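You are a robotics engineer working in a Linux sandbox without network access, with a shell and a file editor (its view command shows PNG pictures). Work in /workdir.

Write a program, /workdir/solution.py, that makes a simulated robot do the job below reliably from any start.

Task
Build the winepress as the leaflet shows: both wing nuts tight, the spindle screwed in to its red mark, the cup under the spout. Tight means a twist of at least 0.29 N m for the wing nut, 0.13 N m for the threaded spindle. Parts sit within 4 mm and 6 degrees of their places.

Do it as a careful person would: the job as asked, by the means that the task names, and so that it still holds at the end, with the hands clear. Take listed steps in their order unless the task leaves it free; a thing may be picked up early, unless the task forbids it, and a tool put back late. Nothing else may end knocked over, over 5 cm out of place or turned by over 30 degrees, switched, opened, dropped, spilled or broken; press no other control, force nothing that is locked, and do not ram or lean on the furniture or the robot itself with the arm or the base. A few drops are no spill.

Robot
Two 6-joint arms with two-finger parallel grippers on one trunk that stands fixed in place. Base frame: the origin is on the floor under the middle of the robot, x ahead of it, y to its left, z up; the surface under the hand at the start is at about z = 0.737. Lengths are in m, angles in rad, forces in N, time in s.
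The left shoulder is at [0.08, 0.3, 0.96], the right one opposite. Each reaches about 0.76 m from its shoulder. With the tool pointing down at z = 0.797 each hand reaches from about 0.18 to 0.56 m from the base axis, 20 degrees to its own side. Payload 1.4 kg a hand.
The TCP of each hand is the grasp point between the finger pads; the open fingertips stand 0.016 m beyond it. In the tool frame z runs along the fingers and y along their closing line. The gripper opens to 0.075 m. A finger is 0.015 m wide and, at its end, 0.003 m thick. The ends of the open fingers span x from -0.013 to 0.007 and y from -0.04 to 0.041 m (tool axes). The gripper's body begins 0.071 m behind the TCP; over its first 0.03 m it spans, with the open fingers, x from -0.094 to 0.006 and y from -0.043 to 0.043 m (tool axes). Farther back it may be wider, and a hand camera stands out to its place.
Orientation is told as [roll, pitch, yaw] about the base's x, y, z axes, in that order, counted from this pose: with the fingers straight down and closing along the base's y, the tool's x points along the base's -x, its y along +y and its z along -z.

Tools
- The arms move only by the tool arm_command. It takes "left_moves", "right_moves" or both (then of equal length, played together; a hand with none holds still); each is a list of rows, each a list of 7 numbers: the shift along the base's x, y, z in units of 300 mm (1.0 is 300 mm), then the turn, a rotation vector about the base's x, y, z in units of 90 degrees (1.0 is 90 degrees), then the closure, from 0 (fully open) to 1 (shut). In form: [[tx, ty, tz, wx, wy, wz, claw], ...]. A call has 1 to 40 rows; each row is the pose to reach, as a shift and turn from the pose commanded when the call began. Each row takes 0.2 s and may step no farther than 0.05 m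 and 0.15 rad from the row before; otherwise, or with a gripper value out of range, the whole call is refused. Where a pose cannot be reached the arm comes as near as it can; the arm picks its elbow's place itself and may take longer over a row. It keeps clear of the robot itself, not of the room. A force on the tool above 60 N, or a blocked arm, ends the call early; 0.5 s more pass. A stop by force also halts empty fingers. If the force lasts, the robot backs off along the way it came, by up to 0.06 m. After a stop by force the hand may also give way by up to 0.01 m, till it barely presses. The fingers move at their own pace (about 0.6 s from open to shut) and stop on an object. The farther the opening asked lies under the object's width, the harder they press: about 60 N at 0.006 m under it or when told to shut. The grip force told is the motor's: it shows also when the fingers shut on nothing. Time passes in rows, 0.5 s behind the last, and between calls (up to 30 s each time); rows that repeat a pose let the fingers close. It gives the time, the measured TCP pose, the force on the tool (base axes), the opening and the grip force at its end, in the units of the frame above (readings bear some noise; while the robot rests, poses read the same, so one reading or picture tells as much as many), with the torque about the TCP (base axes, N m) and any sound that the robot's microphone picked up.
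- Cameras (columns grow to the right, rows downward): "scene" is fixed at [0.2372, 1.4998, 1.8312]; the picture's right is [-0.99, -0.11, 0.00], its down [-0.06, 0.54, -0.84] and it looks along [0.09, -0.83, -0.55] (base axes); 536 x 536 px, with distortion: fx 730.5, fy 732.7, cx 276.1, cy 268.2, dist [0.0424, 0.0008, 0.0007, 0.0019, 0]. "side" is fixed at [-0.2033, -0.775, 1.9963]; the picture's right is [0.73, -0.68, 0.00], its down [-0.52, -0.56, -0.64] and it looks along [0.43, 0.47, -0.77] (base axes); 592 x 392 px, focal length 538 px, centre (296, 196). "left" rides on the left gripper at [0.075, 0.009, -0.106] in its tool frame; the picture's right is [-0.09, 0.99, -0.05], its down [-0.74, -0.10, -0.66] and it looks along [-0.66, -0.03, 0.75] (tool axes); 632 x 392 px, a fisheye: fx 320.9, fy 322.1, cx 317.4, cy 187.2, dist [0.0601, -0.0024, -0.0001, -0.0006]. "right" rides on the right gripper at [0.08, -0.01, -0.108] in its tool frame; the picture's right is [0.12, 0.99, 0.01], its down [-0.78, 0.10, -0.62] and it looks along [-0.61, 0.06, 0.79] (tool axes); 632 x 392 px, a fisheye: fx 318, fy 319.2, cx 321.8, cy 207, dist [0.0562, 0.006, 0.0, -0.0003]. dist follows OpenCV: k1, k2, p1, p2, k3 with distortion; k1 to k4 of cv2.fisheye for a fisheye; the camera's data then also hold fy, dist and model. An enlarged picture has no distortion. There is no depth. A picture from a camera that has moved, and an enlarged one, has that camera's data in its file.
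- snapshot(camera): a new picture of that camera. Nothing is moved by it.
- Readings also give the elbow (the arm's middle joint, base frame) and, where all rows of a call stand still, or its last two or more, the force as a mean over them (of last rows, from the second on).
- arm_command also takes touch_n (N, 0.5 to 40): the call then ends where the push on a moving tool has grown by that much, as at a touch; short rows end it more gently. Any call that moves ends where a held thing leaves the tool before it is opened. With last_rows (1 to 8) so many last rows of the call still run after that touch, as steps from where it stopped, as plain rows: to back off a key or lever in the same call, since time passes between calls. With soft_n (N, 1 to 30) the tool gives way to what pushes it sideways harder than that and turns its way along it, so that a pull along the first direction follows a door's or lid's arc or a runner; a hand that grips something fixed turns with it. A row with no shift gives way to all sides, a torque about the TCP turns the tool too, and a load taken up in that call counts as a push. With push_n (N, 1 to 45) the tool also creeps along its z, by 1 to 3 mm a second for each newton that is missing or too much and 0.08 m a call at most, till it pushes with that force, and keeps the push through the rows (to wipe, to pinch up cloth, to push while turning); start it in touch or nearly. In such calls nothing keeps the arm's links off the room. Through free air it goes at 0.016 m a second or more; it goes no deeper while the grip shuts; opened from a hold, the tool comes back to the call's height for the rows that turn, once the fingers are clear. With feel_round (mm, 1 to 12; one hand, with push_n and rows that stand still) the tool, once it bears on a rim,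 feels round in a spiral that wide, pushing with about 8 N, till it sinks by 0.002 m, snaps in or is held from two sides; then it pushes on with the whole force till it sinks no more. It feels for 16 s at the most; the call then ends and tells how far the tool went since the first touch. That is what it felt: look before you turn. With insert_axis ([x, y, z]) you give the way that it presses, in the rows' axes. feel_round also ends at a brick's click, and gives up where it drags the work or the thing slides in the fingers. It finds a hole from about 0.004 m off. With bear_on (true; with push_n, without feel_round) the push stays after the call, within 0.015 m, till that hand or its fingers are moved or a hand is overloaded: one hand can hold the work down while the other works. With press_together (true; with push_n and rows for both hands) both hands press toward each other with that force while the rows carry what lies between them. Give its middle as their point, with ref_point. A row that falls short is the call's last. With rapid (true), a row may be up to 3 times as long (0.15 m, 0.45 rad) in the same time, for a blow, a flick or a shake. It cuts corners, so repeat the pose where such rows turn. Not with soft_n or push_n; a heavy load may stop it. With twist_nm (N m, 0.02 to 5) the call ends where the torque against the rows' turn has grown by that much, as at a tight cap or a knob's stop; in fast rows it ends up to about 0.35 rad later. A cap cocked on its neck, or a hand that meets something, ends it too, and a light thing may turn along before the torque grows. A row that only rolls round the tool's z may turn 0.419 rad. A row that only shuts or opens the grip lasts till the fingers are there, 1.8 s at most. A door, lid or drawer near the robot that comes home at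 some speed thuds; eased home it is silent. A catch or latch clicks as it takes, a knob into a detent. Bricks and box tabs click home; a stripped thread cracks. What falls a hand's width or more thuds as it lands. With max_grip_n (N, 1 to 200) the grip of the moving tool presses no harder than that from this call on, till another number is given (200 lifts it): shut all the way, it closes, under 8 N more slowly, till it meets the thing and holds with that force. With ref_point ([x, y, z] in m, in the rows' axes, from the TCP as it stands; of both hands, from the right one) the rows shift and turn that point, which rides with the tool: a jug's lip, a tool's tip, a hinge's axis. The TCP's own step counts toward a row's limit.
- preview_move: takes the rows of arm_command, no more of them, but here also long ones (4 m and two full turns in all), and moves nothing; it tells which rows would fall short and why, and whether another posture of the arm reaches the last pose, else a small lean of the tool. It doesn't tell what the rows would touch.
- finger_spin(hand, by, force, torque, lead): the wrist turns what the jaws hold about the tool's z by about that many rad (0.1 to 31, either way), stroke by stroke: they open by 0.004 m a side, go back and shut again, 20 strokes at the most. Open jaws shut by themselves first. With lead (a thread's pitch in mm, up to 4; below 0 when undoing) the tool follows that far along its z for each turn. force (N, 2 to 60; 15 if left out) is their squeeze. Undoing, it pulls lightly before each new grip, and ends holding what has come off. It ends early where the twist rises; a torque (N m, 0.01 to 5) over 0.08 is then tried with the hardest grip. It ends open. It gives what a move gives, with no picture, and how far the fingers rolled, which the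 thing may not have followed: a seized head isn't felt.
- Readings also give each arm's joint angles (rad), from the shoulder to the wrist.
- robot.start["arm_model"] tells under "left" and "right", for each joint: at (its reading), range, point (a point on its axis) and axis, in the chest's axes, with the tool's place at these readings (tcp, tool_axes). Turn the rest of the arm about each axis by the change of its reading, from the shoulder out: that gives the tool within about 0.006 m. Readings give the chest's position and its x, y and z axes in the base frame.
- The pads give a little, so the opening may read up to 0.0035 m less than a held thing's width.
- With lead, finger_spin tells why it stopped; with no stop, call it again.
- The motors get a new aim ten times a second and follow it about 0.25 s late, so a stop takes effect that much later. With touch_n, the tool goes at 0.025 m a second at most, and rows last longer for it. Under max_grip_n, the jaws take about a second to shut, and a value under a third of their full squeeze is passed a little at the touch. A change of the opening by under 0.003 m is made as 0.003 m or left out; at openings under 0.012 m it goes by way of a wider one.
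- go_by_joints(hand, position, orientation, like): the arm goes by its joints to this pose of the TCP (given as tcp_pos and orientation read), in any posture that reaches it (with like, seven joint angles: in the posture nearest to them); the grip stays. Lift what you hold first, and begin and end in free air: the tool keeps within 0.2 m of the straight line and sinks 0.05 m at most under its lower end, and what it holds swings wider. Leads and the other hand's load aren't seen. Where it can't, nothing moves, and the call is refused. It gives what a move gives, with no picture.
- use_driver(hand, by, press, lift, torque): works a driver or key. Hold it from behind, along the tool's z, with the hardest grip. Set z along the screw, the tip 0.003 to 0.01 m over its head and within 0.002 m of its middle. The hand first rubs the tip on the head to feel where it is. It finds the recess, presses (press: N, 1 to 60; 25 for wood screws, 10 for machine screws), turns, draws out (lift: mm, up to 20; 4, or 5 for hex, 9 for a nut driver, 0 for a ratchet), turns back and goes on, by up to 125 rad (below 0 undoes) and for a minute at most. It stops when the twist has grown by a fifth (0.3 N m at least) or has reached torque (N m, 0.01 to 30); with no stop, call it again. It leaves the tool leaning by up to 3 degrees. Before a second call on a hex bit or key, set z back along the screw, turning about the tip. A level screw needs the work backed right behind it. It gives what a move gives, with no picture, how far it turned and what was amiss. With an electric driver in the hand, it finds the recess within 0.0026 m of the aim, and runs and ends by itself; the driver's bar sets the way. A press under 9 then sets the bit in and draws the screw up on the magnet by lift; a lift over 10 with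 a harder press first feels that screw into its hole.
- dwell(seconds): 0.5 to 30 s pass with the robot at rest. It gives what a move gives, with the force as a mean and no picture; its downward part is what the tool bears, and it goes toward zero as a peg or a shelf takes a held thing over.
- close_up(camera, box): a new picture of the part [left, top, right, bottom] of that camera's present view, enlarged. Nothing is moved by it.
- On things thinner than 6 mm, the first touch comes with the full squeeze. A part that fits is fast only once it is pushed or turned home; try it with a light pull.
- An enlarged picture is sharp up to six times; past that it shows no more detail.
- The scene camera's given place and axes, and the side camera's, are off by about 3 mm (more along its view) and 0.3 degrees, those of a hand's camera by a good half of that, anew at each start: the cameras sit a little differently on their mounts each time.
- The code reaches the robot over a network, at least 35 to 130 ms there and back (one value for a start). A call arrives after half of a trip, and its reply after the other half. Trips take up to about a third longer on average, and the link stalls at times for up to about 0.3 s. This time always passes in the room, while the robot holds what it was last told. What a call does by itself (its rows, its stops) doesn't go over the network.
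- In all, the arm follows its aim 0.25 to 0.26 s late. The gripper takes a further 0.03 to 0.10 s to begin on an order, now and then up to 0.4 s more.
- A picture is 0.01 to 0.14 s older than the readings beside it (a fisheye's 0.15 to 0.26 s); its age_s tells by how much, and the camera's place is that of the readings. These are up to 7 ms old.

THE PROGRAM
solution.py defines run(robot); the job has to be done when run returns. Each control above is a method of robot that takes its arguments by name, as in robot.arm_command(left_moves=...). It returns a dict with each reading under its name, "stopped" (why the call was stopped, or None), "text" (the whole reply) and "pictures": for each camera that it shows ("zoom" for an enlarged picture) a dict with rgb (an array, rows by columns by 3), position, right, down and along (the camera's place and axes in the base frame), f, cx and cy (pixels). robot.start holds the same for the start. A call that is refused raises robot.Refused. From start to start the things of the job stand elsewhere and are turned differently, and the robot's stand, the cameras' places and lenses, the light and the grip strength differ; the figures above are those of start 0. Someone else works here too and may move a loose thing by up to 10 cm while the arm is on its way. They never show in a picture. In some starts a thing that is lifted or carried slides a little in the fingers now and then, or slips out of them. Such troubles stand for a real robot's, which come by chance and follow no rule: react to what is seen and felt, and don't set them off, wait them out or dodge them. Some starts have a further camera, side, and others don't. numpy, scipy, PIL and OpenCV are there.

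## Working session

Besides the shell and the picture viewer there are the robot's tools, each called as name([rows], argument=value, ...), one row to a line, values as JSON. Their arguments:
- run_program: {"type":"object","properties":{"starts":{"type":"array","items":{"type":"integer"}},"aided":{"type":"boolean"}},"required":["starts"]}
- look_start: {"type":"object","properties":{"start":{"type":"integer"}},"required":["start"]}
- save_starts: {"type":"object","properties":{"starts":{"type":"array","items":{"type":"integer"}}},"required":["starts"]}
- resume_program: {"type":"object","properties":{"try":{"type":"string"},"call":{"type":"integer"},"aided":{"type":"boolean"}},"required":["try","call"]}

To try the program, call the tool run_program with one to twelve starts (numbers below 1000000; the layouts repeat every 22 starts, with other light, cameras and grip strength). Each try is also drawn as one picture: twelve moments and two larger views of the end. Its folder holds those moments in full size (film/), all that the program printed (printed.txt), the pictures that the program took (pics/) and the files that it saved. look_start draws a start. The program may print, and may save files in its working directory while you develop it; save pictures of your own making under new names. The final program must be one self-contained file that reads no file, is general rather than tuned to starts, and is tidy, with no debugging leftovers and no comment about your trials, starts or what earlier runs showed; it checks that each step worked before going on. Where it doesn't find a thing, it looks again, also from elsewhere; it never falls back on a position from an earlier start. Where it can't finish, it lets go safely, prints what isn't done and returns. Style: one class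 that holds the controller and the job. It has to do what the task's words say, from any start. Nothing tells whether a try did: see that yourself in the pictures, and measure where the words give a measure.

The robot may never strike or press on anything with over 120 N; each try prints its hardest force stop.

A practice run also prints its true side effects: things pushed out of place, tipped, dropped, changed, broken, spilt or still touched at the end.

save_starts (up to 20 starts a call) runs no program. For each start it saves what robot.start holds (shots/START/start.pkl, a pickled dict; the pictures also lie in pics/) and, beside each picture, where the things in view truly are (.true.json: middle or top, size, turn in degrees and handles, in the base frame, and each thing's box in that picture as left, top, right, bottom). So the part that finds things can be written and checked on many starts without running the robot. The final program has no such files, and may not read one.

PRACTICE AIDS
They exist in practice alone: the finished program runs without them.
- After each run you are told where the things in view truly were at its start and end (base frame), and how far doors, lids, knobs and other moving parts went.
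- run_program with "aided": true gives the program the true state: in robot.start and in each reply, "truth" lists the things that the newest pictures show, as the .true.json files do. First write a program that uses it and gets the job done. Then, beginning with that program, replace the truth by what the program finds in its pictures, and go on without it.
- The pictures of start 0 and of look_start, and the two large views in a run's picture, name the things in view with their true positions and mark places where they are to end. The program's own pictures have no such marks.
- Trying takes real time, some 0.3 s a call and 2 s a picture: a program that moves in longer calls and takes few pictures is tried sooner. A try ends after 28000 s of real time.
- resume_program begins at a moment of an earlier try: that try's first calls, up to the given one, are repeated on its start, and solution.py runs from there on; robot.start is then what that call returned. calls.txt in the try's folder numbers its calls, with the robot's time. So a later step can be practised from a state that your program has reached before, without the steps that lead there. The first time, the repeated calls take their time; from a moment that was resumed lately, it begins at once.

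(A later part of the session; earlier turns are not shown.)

```bash
cd /workdir; ls; ls runs | tail -20; du -sh runs; wc -l src/*.py
```

```text
dev
pics
runs
shots
solution.py
src
src_bak1
start0
state
tmp
053_start66
053_start76
053_start77
053_start78
053_start82
053_start84
054_start124
054_start69
054_start71
054_start72
054_start73
054_start74
054_start88
054_start99
055_start71
055_start72
055_start73
055_start74
055_start88
055_start99
7.0G	runs
    23 src/00_head.py
   259 src/10_geometry.py
   140 src/20_parts.py
   376 src/30_vision.py
   101 src/35_search.py
   224 src/40_arm.py
    93 src/45_grips.py
   204 src/50_motion.py
   316 src/60_seeing.py
   335 src/70_handling.py
   176 src/75_placing.py
   123 src/80_screwing.py
   140 src/90_job.py
  2510 total
```

```bash
cd /workdir; cat src/70_handling.py
```

```text
    # ------------------------------------------------------------ choosing how to hold a part

    def ways_to_hold(self, part, path, seated=False, among=None, as_held=False):
        """For each arm and grip that can take the part through the poses of a path: the least strain, and the part's turn."""
        found, saved = {}, (part.parent, part.local)
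        threaded = seated and part.name in THREADS
        for angle in np.linspace(0, 2 * PI, 24 if threaded else TURNS.get(part.name, 2), endpoint=False):
            frames = [frame @ turn(z=angle) for frame in path]
            part.parent, part.local = None, frames[-1]
            for arm, grip in itertools.product(self.arms, GRIPS[part.name]) if among is None else among:
                stages = frames[:-1] + [shifted(frames[-1], seated * grip.above * MM * UP)]
                stages += [frames[-1] @ turn(z=swing) for swing in (0.08, -FIRST_TURN)] * threaded
                holds = [inv(saved[1])] if as_held else [grip.tool(self.scale, pivot) for pivot in sorted({0, seated * grip.pivot})]
                tools = [stage @ hold for hold in holds for stage in stages]
                strain = self.strain(arm, tools, grip.opening(self.scale, 3 if seated else 4.5), [part] * seated)
                strain += grip.cost + 0.4 * self.mishaps[arm, grip]
                if strain < found.get((arm, grip), [math.inf])[0]:
                    found[arm, grip] = strain, turn(z=angle)
        part.parent, part.local = saved
        return found

    def ways_to_lift(self, part, frame, among=None):
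        return self.ways_to_hold(part, [shifted(frame, 0.025 * UP), frame], among=among)

    def ways_to_seat(self, part, path, held_by=None):
        among = held_by and [(held_by, held_by.grip)]
        return self.ways_to_hold(part, [shifted(path[0].pose, 0.01 * UP), path[-1].pose], True, among, bool(held_by))

    def plan(self, parts, ends):
        """The easiest move that takes one of the parts to its seat in one of the ways that serve there."""
        return min([Move(strain + ends[way][0], *way, part, part.pose @ spin, ends[way][1]) for part in parts
                    for way, (strain, spin) in self.ways_to_lift(part, part.pose, ends).items()], default=Move())

    def free_spots(self, part, like, lean=0.0):
        """Random poses in which the part could be laid on the table: as is usual or as in the given one, but for a lean."""
        flats = list(rests(part.name, self.scale, True))
        if part.name != "stave":
            flats = flats[:int(like[2, 2] < 0.9)] + [min(flats, key=lambda rest: abs(rest[2, 2] - like[2, 2]))]
        points = np.c_[self.random.uniform(self.bounds[0] + 0.035, [0.1, self.bounds[1, 1]], (1500, 2)), np.zeros(1500)]
        for point in carry(self.press.pose, points):
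            first, second = [turn(z=angle) for angle in self.random.uniform(0, 2 * PI, 2)]
            frame = pose(point) @ first @ turn(x=lean) @ second @ self.random.choice(flats)
            skin = part.skin(frame)
            if (abs(point[1]) < 0.5 and carry(inv(self.press.pose), skin)[:, 0].min() > self.bounds[0, 0]
                    and self.gaps(skin, [part, self.table]).min() > 0.018):
                yield shifted(frame, bool(lean) * (point[2] - skin[:, 2].min()) * UP)

    def hazard(self, part, spot):
        """What it counts against a spot that the part has to be carried there, and near to the table's front edge."""
        inward = carry(inv(self.press.pose), spot[:3, 3])[0] - self.bounds[0, 0]
        return 2 * norm(spot[:3, 3] - part.at) + 8 * max(0.0, 0.1 - inward)

    def ways_to_stand(self, nut, ends):
        """For each arm and grip that can set a lying nut on its base, ready for one of the ends: the least strain, and its pose.

        The hand cannot tilt far enough over the table, so the nut is let go leaning and rights itself."""
        found, steep = {}, [way for way in ends if way[1].tilt < 60]
        for spot in itertools.islice(self.free_spots(nut, np.eye(4)), 600):
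            onward = [strain + ends[way][0] for way, (strain, _) in self.ways_to_lift(nut, spot, steep).items()]
            for way in itertools.product(self.arms, [grip for grip in GRIPS[nut.name] if onward and 60 < grip.tilt < 90]):
                lean = (way[1].tilt - 52) * DEG
                frame = shifted(spot @ turn(x=lean), NUT_FOOT * self.scale * math.sin(lean) * UP)
                for strain, spin in self.ways_to_lift(nut, frame, [way]).values():
                    cost = (strain + min(onward)) / 2 + self.hazard(nut, spot) + (lean / 0.57) ** 8
                    if cost < found.get(way, [math.inf])[0]:
                        found[way] = cost, frame @ spin
        return found

    def some(self, ways):
        """A few of each arm's ways to hold a part, drawn by lot; the easier ones more often."""
        drawn = sorted(ways, key=lambda way: ways[way][0] ** 2 * self.random.random())
        return [way for arm in self.arms for way in [way for way in drawn if way[0] is arm][:5]]

    def stopover(self, part, starts, ends):
        """A move that lays the part down elsewhere; at best where it can be taken up in one of the ways of the ends."""
        moves, serving = [], 0
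        for spot in itertools.islice(self.free_spots(part, part.pose), 1200 // TURNS.get(part.name, 2)):
            onward = [strain + ends[way][0] for way, (strain, _) in self.ways_to_lift(part, spot, self.some(ends)).items()]
            for way, (strain, spin) in self.ways_to_lift(part, spot, self.some(starts) * bool(onward or not serving)).items():
                cost = strain + starts[way][0] + min(onward, default=20) + self.hazard(part, spot)
                moves.append(Move(cost, *way, part, part.pose @ starts[way][1], spot @ spin))
                serving += bool(onward)
            if serving > 40:
                break
        return min(moves, default=Move())

    def handover(self, part, starts, ends):
        """A move that holds the part up for the other arm to take it over in one of the ways of the ends."""
        moves = []
        for _ in range(800 // TURNS.get(part.name, 2)):
            spot = pose(self.random.uniform((0.35, -0.3, 0.9), (0.6, 0.3, 1.05))) @ turn(z=self.random.uniform(0, 2 * PI))
            if self.gaps(part.skin(spot), [part]).min() < 0.04:
                continue
            gives, takes = [self.ways_to_lift(part, spot, self.some(ways)) for ways in (starts, ends)]
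            for give, take in itertools.product(gives, takes):
                first, second = [way[0].solve(spot @ ways[way][1] @ way[1].tool(self.scale)) for way, ways in ((give, gives), (take, takes))]
                apart = give[0].apart(take[0].balls(second, 0.04), first) if give[0] is not take[0] else 0
                if apart > 0.035:
                    cost = starts[give][0] + gives[give][0] + takes[take][0] + ends[take][0] + 0.1 / apart
                    then = Move(cost, *take, part, spot @ takes[take][1], ends[take][1])
                    moves.append(Move(cost, *give, part, part.pose @ starts[give][1], spot @ gives[give][1], then))
        return min(moves, default=Move())

    def detour(self, part, ends):
        """The easiest move after which a part that cannot go straight to its seat can be held anew."""
        exact, rough = [list(itertools.product(self.arms, grips)) for grips in (GRIPS[part.name], rough_grips(part))]
        starts, move = self.ways_to_lift(part, part.pose, exact + rough), Move()
        for enough in np.linspace(3.5, 9, 12):
            if starts and ends and move.strain > enough:
                move = min(move, self.stopover(part, starts, ends))
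                if move.strain > 6 and "ring" in part.name:
                    move = min(move, self.handover(part, starts, ends))
        if starts and ends and move.strain > 20:  # it takes two stops: the first is where new grips open up
            fresh = {way: [9 + 3 * all(arm is not way[0] for arm, _ in ends)] for way in exact if way not in starts}
            move = min(move, *[self.stopover(part, starts, fresh) for _ in range(2)])
        return move

    # ------------------------------------------------------------ taking parts up and laying them down

    def in_hand(self, arm, loose=1.0):
        """Covariance of the held part's pose between the fingers."""
        pivot = np.clip(0.2 / arm.held.radius, 3, 10)
        return spread(np.array([2, 1.5, 2]) * loose, np.array([0.4, 1, 0.4]) * pivot * loose, inv(arm.held.local) @ pose(0.008 * UP))

    def sight(self, arm, part, doubt):
        """Finds a part, with what it stands in, within some millimetres of where it was last seen."""
        base, doubts = part.parent if part.parent in self.things else part, {part: spread(0.3, 0.8)}
        group, views, other = [base] + [thing for thing in self.things if thing.parent is base], [self.shoot(arm)], self.other(arm)
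        if other.held:
            doubts[part] = self.in_hand(other, doubt / 5)
            views.append(self.shoot(other))
        elif base is not self.press:
            doubts[base] = level_spread(base, doubt, doubt / len(group) ** 0.5)
        marks, was = [thing for thing in self.things if thing in (self.press, *group) and thing not in doubts], part.middle
        if self.look(views, doubts, marks, doubt * MM, 0.55) < 0.42 - 0.05 * min(2, self.missed(part)):
            self.misses.append((part.name, part.middle))
            part.attach(other.hand if other.held else None)
            raise Failed(f"the {part.name} is not where it was")
        if norm(part.middle - was) > 0.022:
            raise Failed(f"the {part.name} has been moved")

    def way_in(self, arm, tool):
        """The direction from which the hand comes to a pose: from behind and above, more steeply where room is short."""
        ways = [unit(UP - share * tool[:3, 2]) for share in (1, 0.6, 0.3, 0)]
        return next((way for way in ways if self.strain(arm, [shifted(tool, 0.05 * way)], arm.opening) < math.inf), ways[0])

    def pick(self, move, lift=0.03):
        """Takes a part up and sees how it sits in the hand."""
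        arm, grip, part = move.arm, move.grip, move.part
        part.local = part.local @ turn(z=heading((inv(part.pose) @ move.start)[:3, 0]))
        arm.grip, tool = grip, grip.tool(self.scale)
        openings = [grip.opening(self.scale, spare) for spare in (grip.spare, 6, 5, 4)]
        roomy = (wide for wide in openings if self.strain(arm, [part.pose @ tool], wide + MM, [part]) < math.inf)
        self.set_jaws(arm, next(roomy, openings[-1]))
        self.note("jaws", round((arm.opening - openings[0]) / MM)) if arm.opening < openings[0] - 1.5 * MM else None
        back = self.way_in(arm, part.pose @ tool)
        self.travel(arm, shifted(part.pose @ tool, 0.05 * back))
        self.sight(arm, part, 5)
        self.settle(arm, shifted(part.pose @ tool, 0.025 * back), 2 * MM, 1)
        self.sight(arm, part, 2.5)
        goal = part.pose @ tool
        lowered = carry(goal, arm.hand.shape.corners * MM) - np.arange(0.25, 12, 0.5)[:, None, None] * MM * UP
        spare = 0.5 * MM * np.cumprod(self.gaps(lowered, [part]).min(1) > 0).sum()
        if grip.sink:  # the fingers' lowest corners go down to what the part lies on, right under the point that is gripped
            lean = np.clip(7 * goal[2, 0], -3.5, 3.5) * MM * unit(goal[:3, 0] * [1, 1, 0])
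            goal = shifted(goal, lean - min(spare - 1.5 * MM, grip.sink * MM) * UP)
        self.settle(arm, goal, 1.2 * MM, 3, touching=grip.sink > 0)
        if norm(arm.lag) > 0.005:
            raise Failed(f"the fingers do not get around the {part.name}")
        if spare < grip.sink * MM:
            self.slide(arm, shifted(goal, -3 * MM * UP), 0.002)
        local = inv(arm.hand.pose) @ part.pose
        exact = grip.rough is None
        self.open(arm, exact * grip.width * self.scale - 0.01)
        self.note("closed", round(arm.opening / MM, 1), round(grip.width * self.scale / MM, 1), tw(offset(arm.hand.pose, part.pose @ tool)))
        if not (-4.5 * MM < arm.opening - grip.width * self.scale < 4.5 * MM if exact else arm.grips):
            raise Failed(f"the {part.name} is not properly between the fingers")
        slotted = part.name == "stave" and part.parent is self.press
        part.parent, part.local, arm.held, arm.lay = arm.hand, local, part, move.start
        if self.other(arm).held:
            self.release(self.other(arm), 8)
            self.rest(self.other(arm))
        if slotted:
            self.draw_out(arm)
        else:
            self.slide(arm, shifted(arm.hand.pose, lift * UP), 0.007)
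        arm.trim(0.6)
        if exact and self.look([self.shoot(arm)], {part: self.in_hand(arm)}, reach=0.008) < 0.3:
            raise Failed(f"the {part.name} is not seen in the hand")
        self.note("in hand", tw(offset(np.eye(4), part.local @ tool)))

    def wiggle(self, arm, tool, phase, rise=0.0):
        """Takes the held part once round a small circle about a pose of the hand, turning it to and fro."""
        axis, swing = carry(tool, arm.held.local[:3, 3]), min(0.0018 / arm.held.radius, 0.05)
        tools = [shifted(swung(tool, axis, swing * math.sin(angle + phase)), rot(angle * UP) @ [0.0015, 0, rise * angle / (2 * PI)])
                 for angle in np.linspace(0, 2 * PI, 8)]
        self.play(arm, map(arm.solve, tools + [shifted(tool, rise * UP)]))

    def draw_out(self, arm):
        """Wiggles the held stave out of its slot; if the foot ring comes along, both are set down again."""
        stave, foot, start = arm.held, self.fitted("foot ring")[0], arm.hand.pose
        for turns in range(4):
            self.wiggle(arm, shifted(start, 0.004 * turns * UP), 2 * turns, 0.004)
        self.slide(arm, shifted(start, 0.028 * UP), 0.005)
        if self.inspect(arm, {foot: level_spread(foot, 0.5, 0.3, 0.05)}) < 0.3:
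            self.slide(arm, start, 0.003)
            self.release(arm)
            stave.parent, stave.local = self.press, inv(self.press.pose) @ arm.lay
            raise Failed("the stave sticks in its slot")

    def hand_for(self, arm, frame):
        """The hand's pose that puts the held part at the frame."""
        return frame @ inv(arm.held.local)

    def release(self, arm, spare=4):
        """Lets go of the held part and backs off."""
        if norm(arm.lag) > 0.002:  # the arm first stops pressing
            self.play(arm, [arm.joints])
        if arm.held.parent is arm.hand:
            arm.held.attach(None)
        opening, arm.held, arm.grip = arm.grip.opening(self.scale, spare), None, None
        self.open(arm, opening)
        self.back_off(arm)

    def back_off(self, arm):
        self.slide(arm, shifted(arm.hand.pose, 0.025 * unit(UP - arm.hand.pose[:3, 2])), 0.008)

    def touchdown(self, arm, frame):
        """The hand's pose that sets the held part on the table at a frame, as nearly as its turn in the fingers allows."""
        planned, part = frame @ arm.grip.tool(self.scale), arm.held
        for share in (1, 0.75, 0.5, 0.25, 0):
            tool = nudged(planned, share * offset(planned, self.hand_for(arm, frame)))
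            tool = shifted(tool, (self.table.at[2] - part.skin(tool @ part.local)[:, 2].min()) * UP)
            if self.feasible(arm, tool):
                return tool
        return planned

    def lay_down(self, arm, frame):
        """Lays the held part on the table."""
        part = arm.held
        self.travel(arm, shifted(self.touchdown(arm, frame), 0.025 * UP))
        self.look([self.shoot(arm)], {part: self.in_hand(arm, 0.6)} if arm.grip.rough is None else {}, [self.press])
        tool = self.touchdown(arm, frame)
        self.settle(arm, shifted(tool, 0.008 * UP), 1.5 * MM, 2)
        self.slide(arm, shifted(tool, -0.004 * UP), 0.002)
        self.release(arm, 8)
        part.local = shifted(frame, (part.at - frame[:3, 3]) * [1, 1, 0])

    def lay_aside(self, arm):
        """Lays the held part back where it lay, or else nearby.

        If its grip does not let it lie flat, it stays in the hand for another try; after that it is laid down edge first."""
        part = arm.held
        back = [arm.lay] * int(part.skin(arm.lay)[:, 2].min() < self.table.at[2] + 0.003)
        for lean in (0, 9 * DEG, 16 * DEG, 22 * DEG)[:self.mishaps[arm, arm.grip]]:
            ways = ((spot, self.ways_to_lift(part, spot, [(arm, arm.grip)]))
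                    for spot in itertools.chain(back, self.free_spots(part, arm.lay, lean)))
            moves = (Move(strain + 3 * norm(spot[:3, 3] - part.at), end=spot @ spin)
                     for spot, way in ways for strain, spin in way.values())
            move = min(itertools.islice(moves, 30), default=None)
            if move:
                self.lay_down(arm, move.end)
                break

    def draw_near(self, ring):
        """Hooks the fingertips into a ring that cannot be gripped where it lies, and draws it toward the robot."""
        moves = []
        for arm, tilt, roll, slant in itertools.product(self.arms, range(36, 61, 4), (-1, -0.5, 0, 0.5, 1), np.linspace(-0.8, 0.8, 9)):
            azimuth = heading(ring.at - arm.base)
            way = -rot((azimuth + slant) * UP)[:, 0]
            tip = ring.point(ring.shape.high * UP) + 36 * self.scale * way + 0.003 * UP
            tool = tool_pose(tip, azimuth, tilt * DEG) @ pose(-0.016 * UP) @ turn(z=roll)
            skin = np.vstack([ring.skin(shifted(ring.pose, far * way)) for far in (0.025, 0.05)])
            room = self.gaps(skin, [ring, self.table]).min()
            strain = self.strain(arm, [shifted(tool, far * way - 0.008 * UP) for far in (0, 0.05)], 0, [ring])
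            moves.append(Move(strain + 2 * abs(slant) + 0.03 * tilt - 150 * min(room, 0.015), arm, start=tool, end=shifted(tool, 0.055 * way)))
        move = min(moves)
        if move.strain == math.inf:
            raise Failed(f"the {ring.name} is out of reach")
        self.set_jaws(move.arm, 0)
        self.travel(move.arm, shifted(move.start @ pose(-0.02 * UP), 0.02 * UP))
        self.sight(move.arm, ring, 5)
        self.settle(move.arm, move.start, 2 * MM, 2)
        for tool, height in ((move.start, -0.011), (move.end, -0.011), (move.end, 0.02)):
            self.slide(move.arm, shifted(tool, height * UP), 0.005)
        ring.local = shifted(ring.local, 0.9 * (move.end - move.start)[:3, 3])

    def loose(self, name):
        """The parts of that name that are next in line: strays on the press, then those in the rack, then other strays."""
        parts = [part for part in self.named(name) if part.parent is not self.press or name not in COUNTS]
        if not parts:
            raise Failed(f"no {name} is found")
        return ([part for part in parts if norm((part.middle - self.press.at)[:2]) < 0.11]
                or [part for part in parts if part.parent] or parts)

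    def fetch(self, parts, path):
        """Takes up one of the parts in a way that serves for its path into the press, if need be by way of other places."""
        name, seats = parts[0].name, self.ways_to_seat(parts[0], path)
        for arm in self.arms:
            if arm.held and (arm, arm.grip) in seats:
                return Move(0, arm, arm.grip, arm.held, end=seats[arm, arm.grip][1])
        if name in ROUGH and not parts[0].parent:
            parts = [self.look_closer(self.plan(parts, ends).part or parts[0])]
        for stops in range(7):
            # Only the fingers' very ends get hold of a lying nut, so it is stood up before it is carried high.
            stands = name == "wing nut" and parts[0].pose[2, 2] < 0.9 and stops < 5 and self.ways_to_stand(parts[0], seats)
            ends = stands or seats
            move, detour = self.plan(parts, ends), Move()
            if move.strain > 3.5 + 3 * stops:
                detour = next((each for each in (self.detour(part, ends) for part in parts) if each.arm), detour)
            self.note("plan", name, *["stand"] * bool(stands), *[f"{m.strain:.1f} {m.arm.name} {m.grip.azimuth} {m.grip.tilt} {m.grip.above};" if m.arm else "-;" for m in (move, detour)])
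            if stands:
                detour = min(move, detour)
            elif move < detour:
                self.pick(move)
                for _, spin in self.ways_to_seat(move.part, path, move.arm).values():
                    move.end = spin
                return move
            if detour.then:
                self.pick(detour)
                self.travel(detour.arm, self.hand_for(detour.arm, detour.end))
                self.look([self.shoot(detour.arm)], {detour.part: self.in_hand(detour.arm)}, [self.press])
                self.settle(detour.arm, self.hand_for(detour.arm, detour.end), 2 * MM, 2)
                self.pick(detour.then)
                return detour.then
            if detour.arm:
                self.pick(detour)
                self.lay_down(detour.arm, detour.end)
            elif ends and "ring" in name:
                self.draw_near(parts[0])
            else:
                break
            parts = [self.look_closer(detour.part or parts[0])]
        self.daring = min(self.daring + 0.1, 0.3)
        raise Failed(f"no way to take the {name} to its place")
```

```bash
cd /workdir; rm -rf runs/054*/rec runs/054*/pics runs/054*/look*.jpg runs/055*/rec runs/055*/pics; du -sh runs; cat dev/sim.py; cat tmp/both.sh
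```

```text
2.4G	runs
"""offline smoke test: ideal robot, no vision. usage: sim.py [p=0.02] layouts..."""
import sys,os; A=sys.argv[1:]; sys.argv=['x']
exec(open('/workdir/dev/p1.py').read())
P=[float(a[2:]) for a in A if a.startswith('p=')]; P=P[0] if P else 0; A=[int(a) for a in A if a.isdigit()]
class Sim:
    class Refused(Exception): pass
    def __init__(s,b): s.b=b; s.cmd={a.name:a.command.copy() for a in b.arms}; s.w={a.name:0.004 for a in b.arms}; s.n=0; s.worst=(1,'')
    def arm_command(s,**k):
        (key,rows),=k.items(); n=key[:-6]; a=[a for a in s.b.arms if a.name==n][0]; c0=s.cmd[n]; s.n+=1; last=np.zeros(7)
        assert 0<len(rows)<=40
        for r in np.array(rows):
            if norm(r[:3]-last[:3])*.3>.05 or norm(rotvec(pose((0,0,0),rot(r[3:6]*PI/2)@rot(last[3:6]*PI/2).T)))>.15: raise s.Refused('step')
            last=r; c=pose(c0[:3,3]+r[:3]*.3,rot(r[3:6]*PI/2)@c0[:3,:3]); q=a.inverse(c)+a.droop
            g=s.b.gaps(a.balls(q,s.w[n]),[a.held]).min()
            if a.held and sys._getframe(2).f_code.co_name=='travel':
                m=carry(a.place(q)@a.held.local,a.held.shape.middle*s.b.scale); s.__dict__.setdefault('car',[]).append((carry(inv(s.b.press.pose),m)[0]-s.b.bounds[0,0],m[2]-s.b.table.at[2]))
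            if g<s.worst[0]: s.worst=(g,s.b.what+' '+sys._getframe(3).f_code.co_name)
        s.cmd[n]=c; w=(1-r[6])*FULL_OPENING; f=sys._getframe(3).f_code.co_name; L=sys._getframe(3).f_locals
        if f=='pick' and 'exact' in L: s.stop=n,L['grip'].width*s.b.scale
        if f=='regrip' and 'width' in L and sys._getframe(2).f_code.co_name=='open': s.stop=n,L['width']*s.b.scale
        if getattr(s,'stop',[0])[0]==n: s.__dict__.setdefault('blk',{})[n]=s.stop[1]; s.stop=[0]
        blk=s.__dict__.setdefault('blk',{})
        if n in blk and w>blk[n]: del blk[n]
        s.w[n]=blk.get(n,w); out={'text':'','stopped':None}
        for e in s.b.arms:
            T=e.forward(e.inverse(s.cmd[e.name])+e.droop-e.lead); m=e.name
            out.update({m+'_tcp_pos':T[:3,3],m+'_orientation':Rotation.from_matrix(T[:3,:3]@TOOL_DOWN.T).as_euler('xyz'),m+'_width':s.w[m],m+'_grasp_force':0,m+'_wrist_force':[0,0,0],m+'_ft_torque':[0,0,0.6*(f=='stroke' and sys._getframe(4).f_locals['part'].at[2]<L['seat'].at[2])]})
        return out
for i in A:
    b=world(i); t=time.time(); rng=np.random.default_rng(i); b.what=''
    for a in b.arms: a.anchor()
    b.robot=Sim(b)
    def note(s,*a,**k):
        if a[0]=='DONE': s.what='after '+a[1]
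        if a[0]=='plan' and a[1] in os.environ.get('PLAN',''): print('  ',*a[1:])
        if a[:2]==('DONE','set the cup') and os.environ.get('NUDGE'): t=s.fitted('top ring')[0]; t.local=shifted(t.local,[0.005,0,0])
    Builder.note=note
    b.shoot=lambda arm,*a: arm.camera; b.get_bearings=lambda arm: arm.camera; b.look=lambda *a,**k: 0.0 if rng.random()<P else 0.7
    b.still_there=lambda *a: True; st=b.start_thread; b.start_thread=lambda *a: rng.random()<0.6 or st(*a)
    def stock(v):
        for n in SHAPES: b.things=[x for x in b.things if x not in [y for y in b.named(n) if True][COUNTS.get(n,1):]]
    b.take_stock=stock
    class C: range=np.ones(1,bool); places=np.zeros((1,3))
    b.chart=lambda v:C()
    def find(name,views,chart,known,best): b.things.append(Body(name,SHAPES[name],known[0],scale=b.scale)); return b.things[-1]
    if os.environ.get('OFF'):
        done=set(); rel=b.release
        def release(arm,*a):
            part=arm.held; rel(arm,*a)
            if sys._getframe(1).f_code.co_name=='put' and part.name in LOOSE_FITS and part.name not in done: done.add(part.name); part.local=shifted(part.local,[0.003,0.002,0])
        b.release=release
    b.find=find; b.build()
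    print(i,b.robot.n,'calls; worst gap %.1f %s'%(b.robot.worst[0]*1e3,b.robot.worst[1]),f'{time.time()-t:.0f}s',flush=True)
    if os.environ.get('CAR'): c=np.array(b.robot.car); print('   carry rows',len(c),'beyond edge %.2f within 5cm %.2f'%((c[:,0]<0).mean(),(c[:,0]<.05).mean()),'heights',np.percentile(c[:,1],[25,50,75,90,100]),'edge x %.2f'%(b.press.at[0]+b.bounds[0,0]))
export OMP_NUM_THREADS=1 OPENBLAS_NUM_THREADS=1
cd /workdir; (python3 $1 $2 > tmp/o1.txt 2>&1 & python3 $1 $3 > tmp/o2.txt 2>&1; wait); cat tmp/o1.txt tmp/o2.txt | sed 's/  */ /g; s/\. / /g'
```

```bash
cd /workdir; cat src/60_seeing.py
```

```text
    # ------------------------------------------------------------ finding things

    @property
    def scene(self):
        return self.things + [self.table]

    def place_views(self, shots, reads):
        """Fits each of the survey's (arm, view) shots to the press on its own; returns the views that show it."""
        press, good = self.press, []
        shown = [len(patches(view, [press], self.scene)[0]) / norm(view.eye - press.at) for _, view in shots]
        beliefs = [(arm.errors, arm.doubt, arm.read) for arm in self.arms]
        for k in list(np.argsort(shown)[::-1]) * 2:
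            arm, view = shots[k]
            if view not in good:
                arm.stand_at(reads[k])
                hand, wide = view.carrier, arm.hand_doubt() + spread(7, 1)
                hand.local = arm.hand.pose
                score = align([view], [press], hand, wide, self.scene, 9)
                if score > 0.4 and matched(fit([(view, press)], [hand], [wide], self.scene, 0.012)[0]) > 0.42:
                    good.append(view)
                    arm.learn(hand.local, spread(6, 0.7))
        for arm, (errors, doubt, read) in zip(self.arms, beliefs):
            arm.believe(errors, doubt)
            arm.stand_at(read)
        return good

    def register(self, shots):
        """Finds the press in the survey's shots, and with it the table, the kit's size and the arms' errors."""
        views = [view for _, view in shots]
        hands = [view.carrier for view in views]
        reads = [hand.local for hand in hands]
        chart = Chart(views, self.table.at[2], [])
        chart.range = np.all(np.abs(chart.places[..., :2] - [0.52, 0]) < [0.25, 0.33], -1)
        for _, guess in chart.guesses("press", *rests("press", MM), MM, 8):
            self.press.local = guess
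            for hand, read in zip(hands, reads):
                hand.local = read
            good = self.place_views(shots, reads)
            if len(good) >= len(views) / 2:
                break
            self.note("no press at", guess[:3, 3], len(good))
        else:
            raise Failed("the press was not found")
        joints = [arm.inverse(read) for (arm, _), read in zip(shots, reads)]
        priors = [(arm.errors.copy(), arm.doubt.copy()) for arm in self.arms]
        for reach in (0.006, 0.005, 0.003):
            rows = [np.vstack([owner.influence(angles)[:, 6:] * (owner is arm) for (owner, _), angles in zip(shots, joints)])
                    for arm in self.arms]
            doubt = block_diag(*[spread(1.2, 0.3)] * len(views)) + sum(
                some @ prior[6:, 6:] @ some.T for some, (_, prior) in zip(rows, priors))
            back = sum(some @ (mean - arm.errors)[6:] for some, (mean, _), arm in zip(rows, priors, self.arms))
            believed = [arm.place(angles) for (arm, _), angles in zip(shots, joints)]
            outlines, _ = fit([(view, self.press) for view in good], [self.press] + hands,
                              [spread(30, [0.03, 0.03, 5]), doubt], self.scene, reach,
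                              [self.press.local] + believed, np.r_[np.zeros(6), back, 0], 0.05, [self.press])
            seen = np.concatenate([offset(start, hand.local) for start, hand in zip(believed, hands)]) - back
            for arm, some, (mean, prior) in zip(self.arms, rows, priors):
                gain = prior[:, 6:] @ some.T @ np.linalg.inv(doubt + block_diag(*[spread(1, 0.2)] * len(views)))
                arm.believe(mean + gain @ seen, prior)
        for arm, some in zip(self.arms, rows):
            arm.distrust(0.005)  # from here on the press is the datum, wherever it truly stands
            prior, noise = arm.doubt, block_diag(*[spread(1.6, 0.36)] * len(views))
            gain = prior[:, 6:] @ some.T @ np.linalg.inv(some @ prior[6:, 6:] @ some.T + noise)
            arm.believe(arm.errors, prior - 0.985 * gain @ some @ prior[6:])
        self.scale = self.press.scale
        self.note("press", len(good), self.press.at.round(3).tolist(), round(self.scale / MM, 3))

    def best_views(self, views, body, count=3):
        """The views that show most of a body from nearest by."""
        shown = [len(Outline(view, body, view.sees(self.scene + [body]), 150)) / norm(view.eye - body.middle) for view in views]
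        return [views[k] for k in np.argsort(shown)[::-1][:count] if shown[k] > 0.3 * max(shown)]

    def appraise(self, part, views, least, fallen=False):
        """Fits a part, from about where it is put, to the views; tells how sure it is to be there (up to 2), if above the least."""
        views, scene = self.best_views(views, part), self.scene + [part]
        leans = min(slant(part.pose, rest) for rest in rests(part.name, part.scale, True)) > 0.06
        if not fallen and align(views, [part], part, level_spread(part, 5, min(25, 0.6 / part.radius)), scene, 5) < max(0.3, least - 0.8):
            return 0.0
        views = [view.kept(view.carrier.pose) for view in views]
        doubt = level_spread(part, 4, 8, 3 if leans else 1.5 if part.at[2] > self.table.at[2] + 0.05 else 0.2)
        outlines, _ = fit([(view, part) for view in views], [part] + [view.carrier for view in views],
                          [doubt] + [spread(1.5, 0.01)] * len(views), scene, max(0.005, 0.05 * part.radius),
                          resize=0.05 * (part.name == "leaflet"), sized=[part])
        inside = min(thing.distance(0.8 * part.skin(part.pose) + 0.2 * part.middle).min() for thing in self.things)
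        twin = any(norm(thing.middle - part.middle) < 0.015 for thing in self.named(part.name))
        if len(outlines) <= fallen or inside < -0.002 - 0.03 * part.radius or twin:
            return 0.0
        shown = max(len(outline) / len(Outline(outline.view, part, [part]))
                    * outline.view.inside(outline.view.project(part.skin(part.pose))).mean() for outline in outlines)
        present = np.average([presence(outline.view, part, self.scene) for outline in outlines], weights=[*map(len, outlines)])
        self.detail = (present, matched(outlines), shown)  # dev
        return min(1.0, shown + 0.2) * (present + matched(outlines)) - 0.1 * leans

    def missed(self, part):
        """How often a part has been missed in this place."""
        return sum(name == part.name and norm(place - part.middle) < 0.02 for name, place in self.misses)

    def find(self, name, views, chart, known=(), least=0.55):
        """Looks for a part in poses known from before, on the open table and then on other things; adds it to the things."""
        scale, found, best = 0.96 * MM if name == "leaflet" else self.scale, None, -math.inf
        guesses = [guess for rest in rests(name, scale) for guess in chart.guesses(name, rest, scale, 10)]
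        guesses = [*known, *[guess for _, guess in sorted(guesses, key=lambda guess: -guess[0])[:12]]]
        if name == "foot ring":  # but for its forks, it looks alike from slot to slot
            guesses = [guess @ turn(z=36 * DEG * k) for guess in guesses for k in range(5)]
        scores = []  # dev
        for fallen in (False, True):
            if fallen:
                may_have = best < 1.08 and name in GRIPS and self.surveys > 1 and chart.range.any()
                guesses, least = fallen_guesses(name, scale, views, self.scene, chart) if may_have else [], 0.78
            for guess in guesses:
                part = Body(name, SHAPES[name], guess, scale=scale)
                if best < 1.3 or norm(part.middle - found.middle) < 0.015:
                    score = self.appraise(part, views, max(best, least), fallen)
                    scores.append((score, part.middle))  # dev
                    if score > max(least, best + 0.2 * self.missed(part)):
                        best, found = score - 0.2 * self.missed(part), part
        if found:
            self.note(name, round(best, 2), round(max([s for s, at in scores if norm(at - found.middle) > 0.03] + [0]), 2), found.middle.round(3).tolist(), end="; ")
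            self.things.append(found)
            chart.erase(chart.under(found, 0.008))
        return found

    def chart(self, views):
        """A chart of the table top within reach, less the things that are known."""
        chart = Chart(views, self.table.at[2], self.things)
        places = carry(inv(self.press.pose), chart.places)[..., :2]
        chart.erase(np.any((places < self.bounds[0] + [0, 0.03]) | (places > self.bounds[1] - 0.02), -1))
        chart.range = chart.open & (np.min([norm((chart.places - arm.base)[..., :2], axis=-1) for arm in self.arms], 0) < 0.92)
        for thing in self.things:
            cells = chart.under(thing, 0.004)
            chart.erase(cells)
            chart.range &= ~cells | (thing.name != "leaflet")
        return chart

    def find_fixtures(self, views):
        """Finds the table top, the leaflet and the rack with its staves."""
        top = carry(inv(self.press.pose), Chart(views, self.table.at[2], self.things).top())[:, :2]
        (front, right), (back, left) = np.percentile(top, [0.2, 99.8], axis=0)
        self.bounds = np.clip([[front, min(right, -left)], [back, max(left, -right)]], *BENCH * MM)
        self.table.shape = Shape([box("green", *self.bounds.T / MM, (-30, 0))])
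        chart = self.chart(views)
        rack = self.find("full rack", views, chart)
        if not rack:
            raise Failed("the rack was not found")
        rack.name, rack.shape = "rack", SHAPES["rack"]
        self.things += [Body("stave", SHAPES["stave"], pose(self.scale * np.array(place)), rack, self.scale)
                        for place in RACK_PLACES]

    def follow_rack(self, views):
        """Finds the rack anew if it has been moved."""
        rack, things = self.named("rack")[0], self.things
        if not self.still_there(rack, views, 0.38):
            self.things = [thing for thing in things if rack not in (thing, thing.parent)]
            found, self.things = self.find("rack", views, self.chart(views), [rack.pose]), things
            if found:
                rack.local = min(found.pose, found.pose @ turn(z=PI), key=lambda frame: norm(frame - rack.pose))

    def haunts(self, name):
        """The poses off the table top that are made for a part of that name."""
        if name == "stave":
            places = [self.named("rack")[0].spot(*at) for at in RACK_PLACES] + [floor for _, floor in self.slots()]
        else:
            threads = {"wing nut": [(POST_Y, STUD_TOP - 5), (-POST_Y, STUD_TOP - 5)], "spindle": [(0, SHOULDER + BUSH_TOP - 12)]}
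            places = [self.press.spot(0, y, z, k * PI / 6) for y, z in threads.get(name, []) for k in range(6) if self.fitted("beam")]
        return [place.pose for place in places]

    def take_stock(self, views):
        """Finds anew all that lies loose on the table."""
        loose = [thing for thing in self.things if thing.parent is None and thing.name not in ("press", "rack", "leaflet")]
        self.things = [thing for thing in self.things if thing not in loose]
        for names in (("leaflet", "foot ring", "top ring", "beam", "plate"), ("block", "stave", "wing nut", "spindle", "cup")):
            chart = self.chart(views)
            for name in names:
                for _ in range(COUNTS.get(name, 1) - len(self.named(name))):
                    known = [thing.pose for thing in loose if thing.name == name]
                    self.find(name, views, chart, known + self.haunts(name), 0.75 if name == "stave" else 0.55)

    def still_there(self, part, views, least=0.24):
        """Whether the views bear out a part in its place, as far as they show that place."""
        views, local = [view.kept(view.carrier.pose) for view in self.best_views(views, part, 4)], part.local
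        outlines, _ = fit([(view, part) for view in views], [part] + [view.carrier for view in views],
                          [spread(1.5, [1.5, 1.5, 6])] + [spread(1, 0.01)] * len(views), self.scene, 0.004)
        part.local = local
        self.note(round(100 * matched(outlines)), end=" ")
        return not outlines or matched(outlines) > least

    def true_mount(self, arm, views):
        """Corrects the camera's place on the hand by where it shows the fingers, open at the start and shut in the views."""
        fingers, start = Body("fingers"), self.robot.start
        pictures = [(start["pictures"][arm.name], start[arm.name + "_width"])] + [(view.picture, arm.opening) for view in views]
        pairs = [(View(picture, Body("camera"), arm.mount), Body("jaws", Shape(finger_solids(opening / MM)), parent=fingers))
                 for picture, opening in pictures]
        fit(pairs, [fingers], [spread(2, 0.1)], [], 0.005)
        arm.mount = inv(fingers.local) @ arm.mount
        for view in views + [arm.camera]:
            view.mount = arm.mount

    def survey(self):
        """Looks over the table with both hands' cameras, each time from somewhat other places."""
        first, shots = not self.named("rack"), []
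        for arm in self.arms:
            self.rest(arm, 0.4)
            self.open(arm, 0.004)
        for arm in self.arms:
            for posture in ((0.4, 0, 1.76), (-0.15, 0, 1.76), (-0.75, 0.1, 1.55), (-0.5, 0.65, 0.8), (0.15, 0.65, 0.85)):
                swing, shoulder, elbow = posture + self.random.uniform(-0.1, 0.1, 3) * [2, 1, 1] * bool(self.surveys)
                joints = np.array([arm.side * swing, shoulder, elbow, *self.REST[3:]])
                if first or self.gaps(arm.balls(joints, arm.opening)).min() > 0.025:
                    self.travel(arm, joints)
                    view = self.shoot(arm) if first else self.get_bearings(arm)
                    shots.append((arm, view.kept(arm.read if first else arm.hand.pose)))
            self.rest(arm)
            if not self.surveys:
                self.true_mount(arm, [view for owner, view in shots if owner is arm])
        self.surveys += 1
        views = [view for _, view in shots]
        if first:
            self.register(shots)
            self.find_fixtures(views)
        self.follow_rack(views)
        gone = [part for part in self.things if part.parent is self.press and not self.still_there(part, views)]
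        for part in gone:
            part.attach(None)
        self.take_stock(views)
        if gone:
            raise Undone(f"the {gone[0].name} is no longer in its place")

    def vantage(self, arm, part, aside):
        """A pose of the hand in which its camera sees a part from nearby, about this far round it from the arm's base."""
        others, skin, moves = [thing for thing in self.things if thing is not part], part.skin(part.pose), []
        for share, dip, far in itertools.product((0.2, 1, 1.8), range(35, 120, 10), (0.22, 0.26, 0.3, 0.36)):
            hand = arm.stance(part.middle, heading(part.middle - arm.base) + share * aside, dip * DEG, far)
            eye = carry(hand, arm.mount[:3, 3])
            hidden = np.mean(cast(others, eye, unit(skin - eye))[0] < norm(skin - eye, axis=1) - 0.005)
            strain = self.strain(arm, [hand, shifted(hand, -0.015 * UP)], arm.opening)
            moves.append(Move(strain + 5 * far + 2 * hidden + 0.6 * abs(share - 1) + 0.004 * abs(dip - 55), end=hand))
        if min(moves).strain == math.inf:
            self.misses.append((part.name, part.middle))
            raise Failed(f"the {part.name} is out of reach")
        return min(moves).end

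    def look_closer(self, part):
        """Finds a loose part anew, about where it is thought to be, in views from nearby; returns it."""
        arm, views = min(self.arms, key=lambda arm: norm(arm.base - part.middle)), []
        for aside in (-0.4, 0.4):
            self.travel(arm, self.vantage(arm, part, aside))
            views.append(self.get_bearings(arm).kept(arm.hand.pose))
        self.things.remove(part)
        chart = self.chart(views)
        chart.range &= norm((chart.places - part.middle)[..., :2], axis=-1) < 0.13
        found = self.find(part.name, views, chart, [part.pose], 0.8)
        if not found:
            self.misses.append((part.name, part.middle))
            raise Failed(f"the {part.name} is not seen from nearby")
        return found

    def named(self, name):
        return [thing for thing in self.things if thing.name == name]

    # ------------------------------------------------------------ looking closely

    def shoot(self, arm, about=None, radius=0.0):
        """A new view from an arm's camera, enlarged to a ball about a point if one is given."""
        if about is None:
            picture = self.robot.snapshot(camera=arm.name)["pictures"][arm.name]
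        else:
            lens = arm.camera
            half = np.clip(lens.focal[0] * radius / norm(about - lens.eye), 55, 190)
            middle = np.clip(lens.project(about), half, lens.size - half)
            picture = self.robot.close_up(camera=arm.name, box=[*map(float, np.r_[middle - half, middle + half])])
            picture = picture["pictures"]["zoom"]
        return View(picture, arm.hand, arm.mount)

    def look(self, views, doubts, marks=(), reach=0.005, sure=0.45):
        """Fits the hands, and the bodies within their doubts, to fresh views; the marks stand fast.

        Tells how well the first body fits, or if it is hidden the rest. Unless that is as good as sure, it is searched for farther afield."""
        hands, shown, tries = [arm.hand for arm in self.arms], [*doubts, *marks], []
        free, scene = hands + list(doubts), self.scene + hands
        before = [body.local for body in free]
        spins = range(30, 180, 30) if shown[0].name in THREADS and shown[0].parent is self.press else []
        for wide, spin in [(0, 0), (1, 0), (2.5, 0)] + [(0, spin) for spin in spins]:
            first = [local @ turn(z=spin * DEG * (body is shown[0])) for body, local in zip(free, before)]
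            spreads = [arm.hand_doubt() + spread(2 * wide, 0) for arm in self.arms]
            spreads += [doubt * (1 + wide) ** 2 for doubt in doubts.values()]
            for body, local in zip(free, first):
                body.local = local
            for view in views * bool(wide):
                align([view], [body for body in shown if body.parent is not view.carrier], view.carrier,
                      spreads[hands.index(view.carrier)], scene)
            if wide and doubts:
                align(views, [body for body in shown if free[-1] in (body, body.parent)], free[-1], spreads[-1], scene)
            outlines, left = fit(list(itertools.product(views, shown)), free, spreads, scene, reach, first)
            scores = matched(outlines, shown[0]) or matched(outlines), matched(outlines)
            tries.append((sum(scores) - 0.02 * wide - 0.07 * bool(spin), wide, scores[0], left, [body.local for body in free]))
            self.outlines = outlines if tries[-1][0] >= max(t[0] for t in tries) else self.outlines  # dev
            if min(scores) > sure:
                break
        _, wide, score, left, poses = max(tries, key=lambda entry: entry[0])
        for body, local in zip(free, poses):
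            body.local = local
        for arm, block in zip(self.arms, (slice(0, 6), slice(6, 12))):
            arm.distrust(2 * wide * MM)
            arm.learn(arm.hand.local, left=left[block, block])
        self.tries = [(round(t[2] * 100), round((t[0] - t[2] + 0.02 * t[1]) * 100)) for t in tries]  # dev
        return score

    def get_bearings(self, arm):
        """Finds anew where the hand is, from a full view of the press; returns the view."""
        view, wide = self.shoot(arm), arm.hand_doubt() + spread(3, 0.7)
        align([view], [self.press], arm.hand, wide, self.scene, 6)
        outlines, left = fit([(view, self.press)], [arm.hand], [wide], self.scene, 0.006)
        if matched(outlines) > 0.35:
            arm.learn(arm.hand.local, left[:6, :6])
        arm.loosen(1.0)
        return view
```

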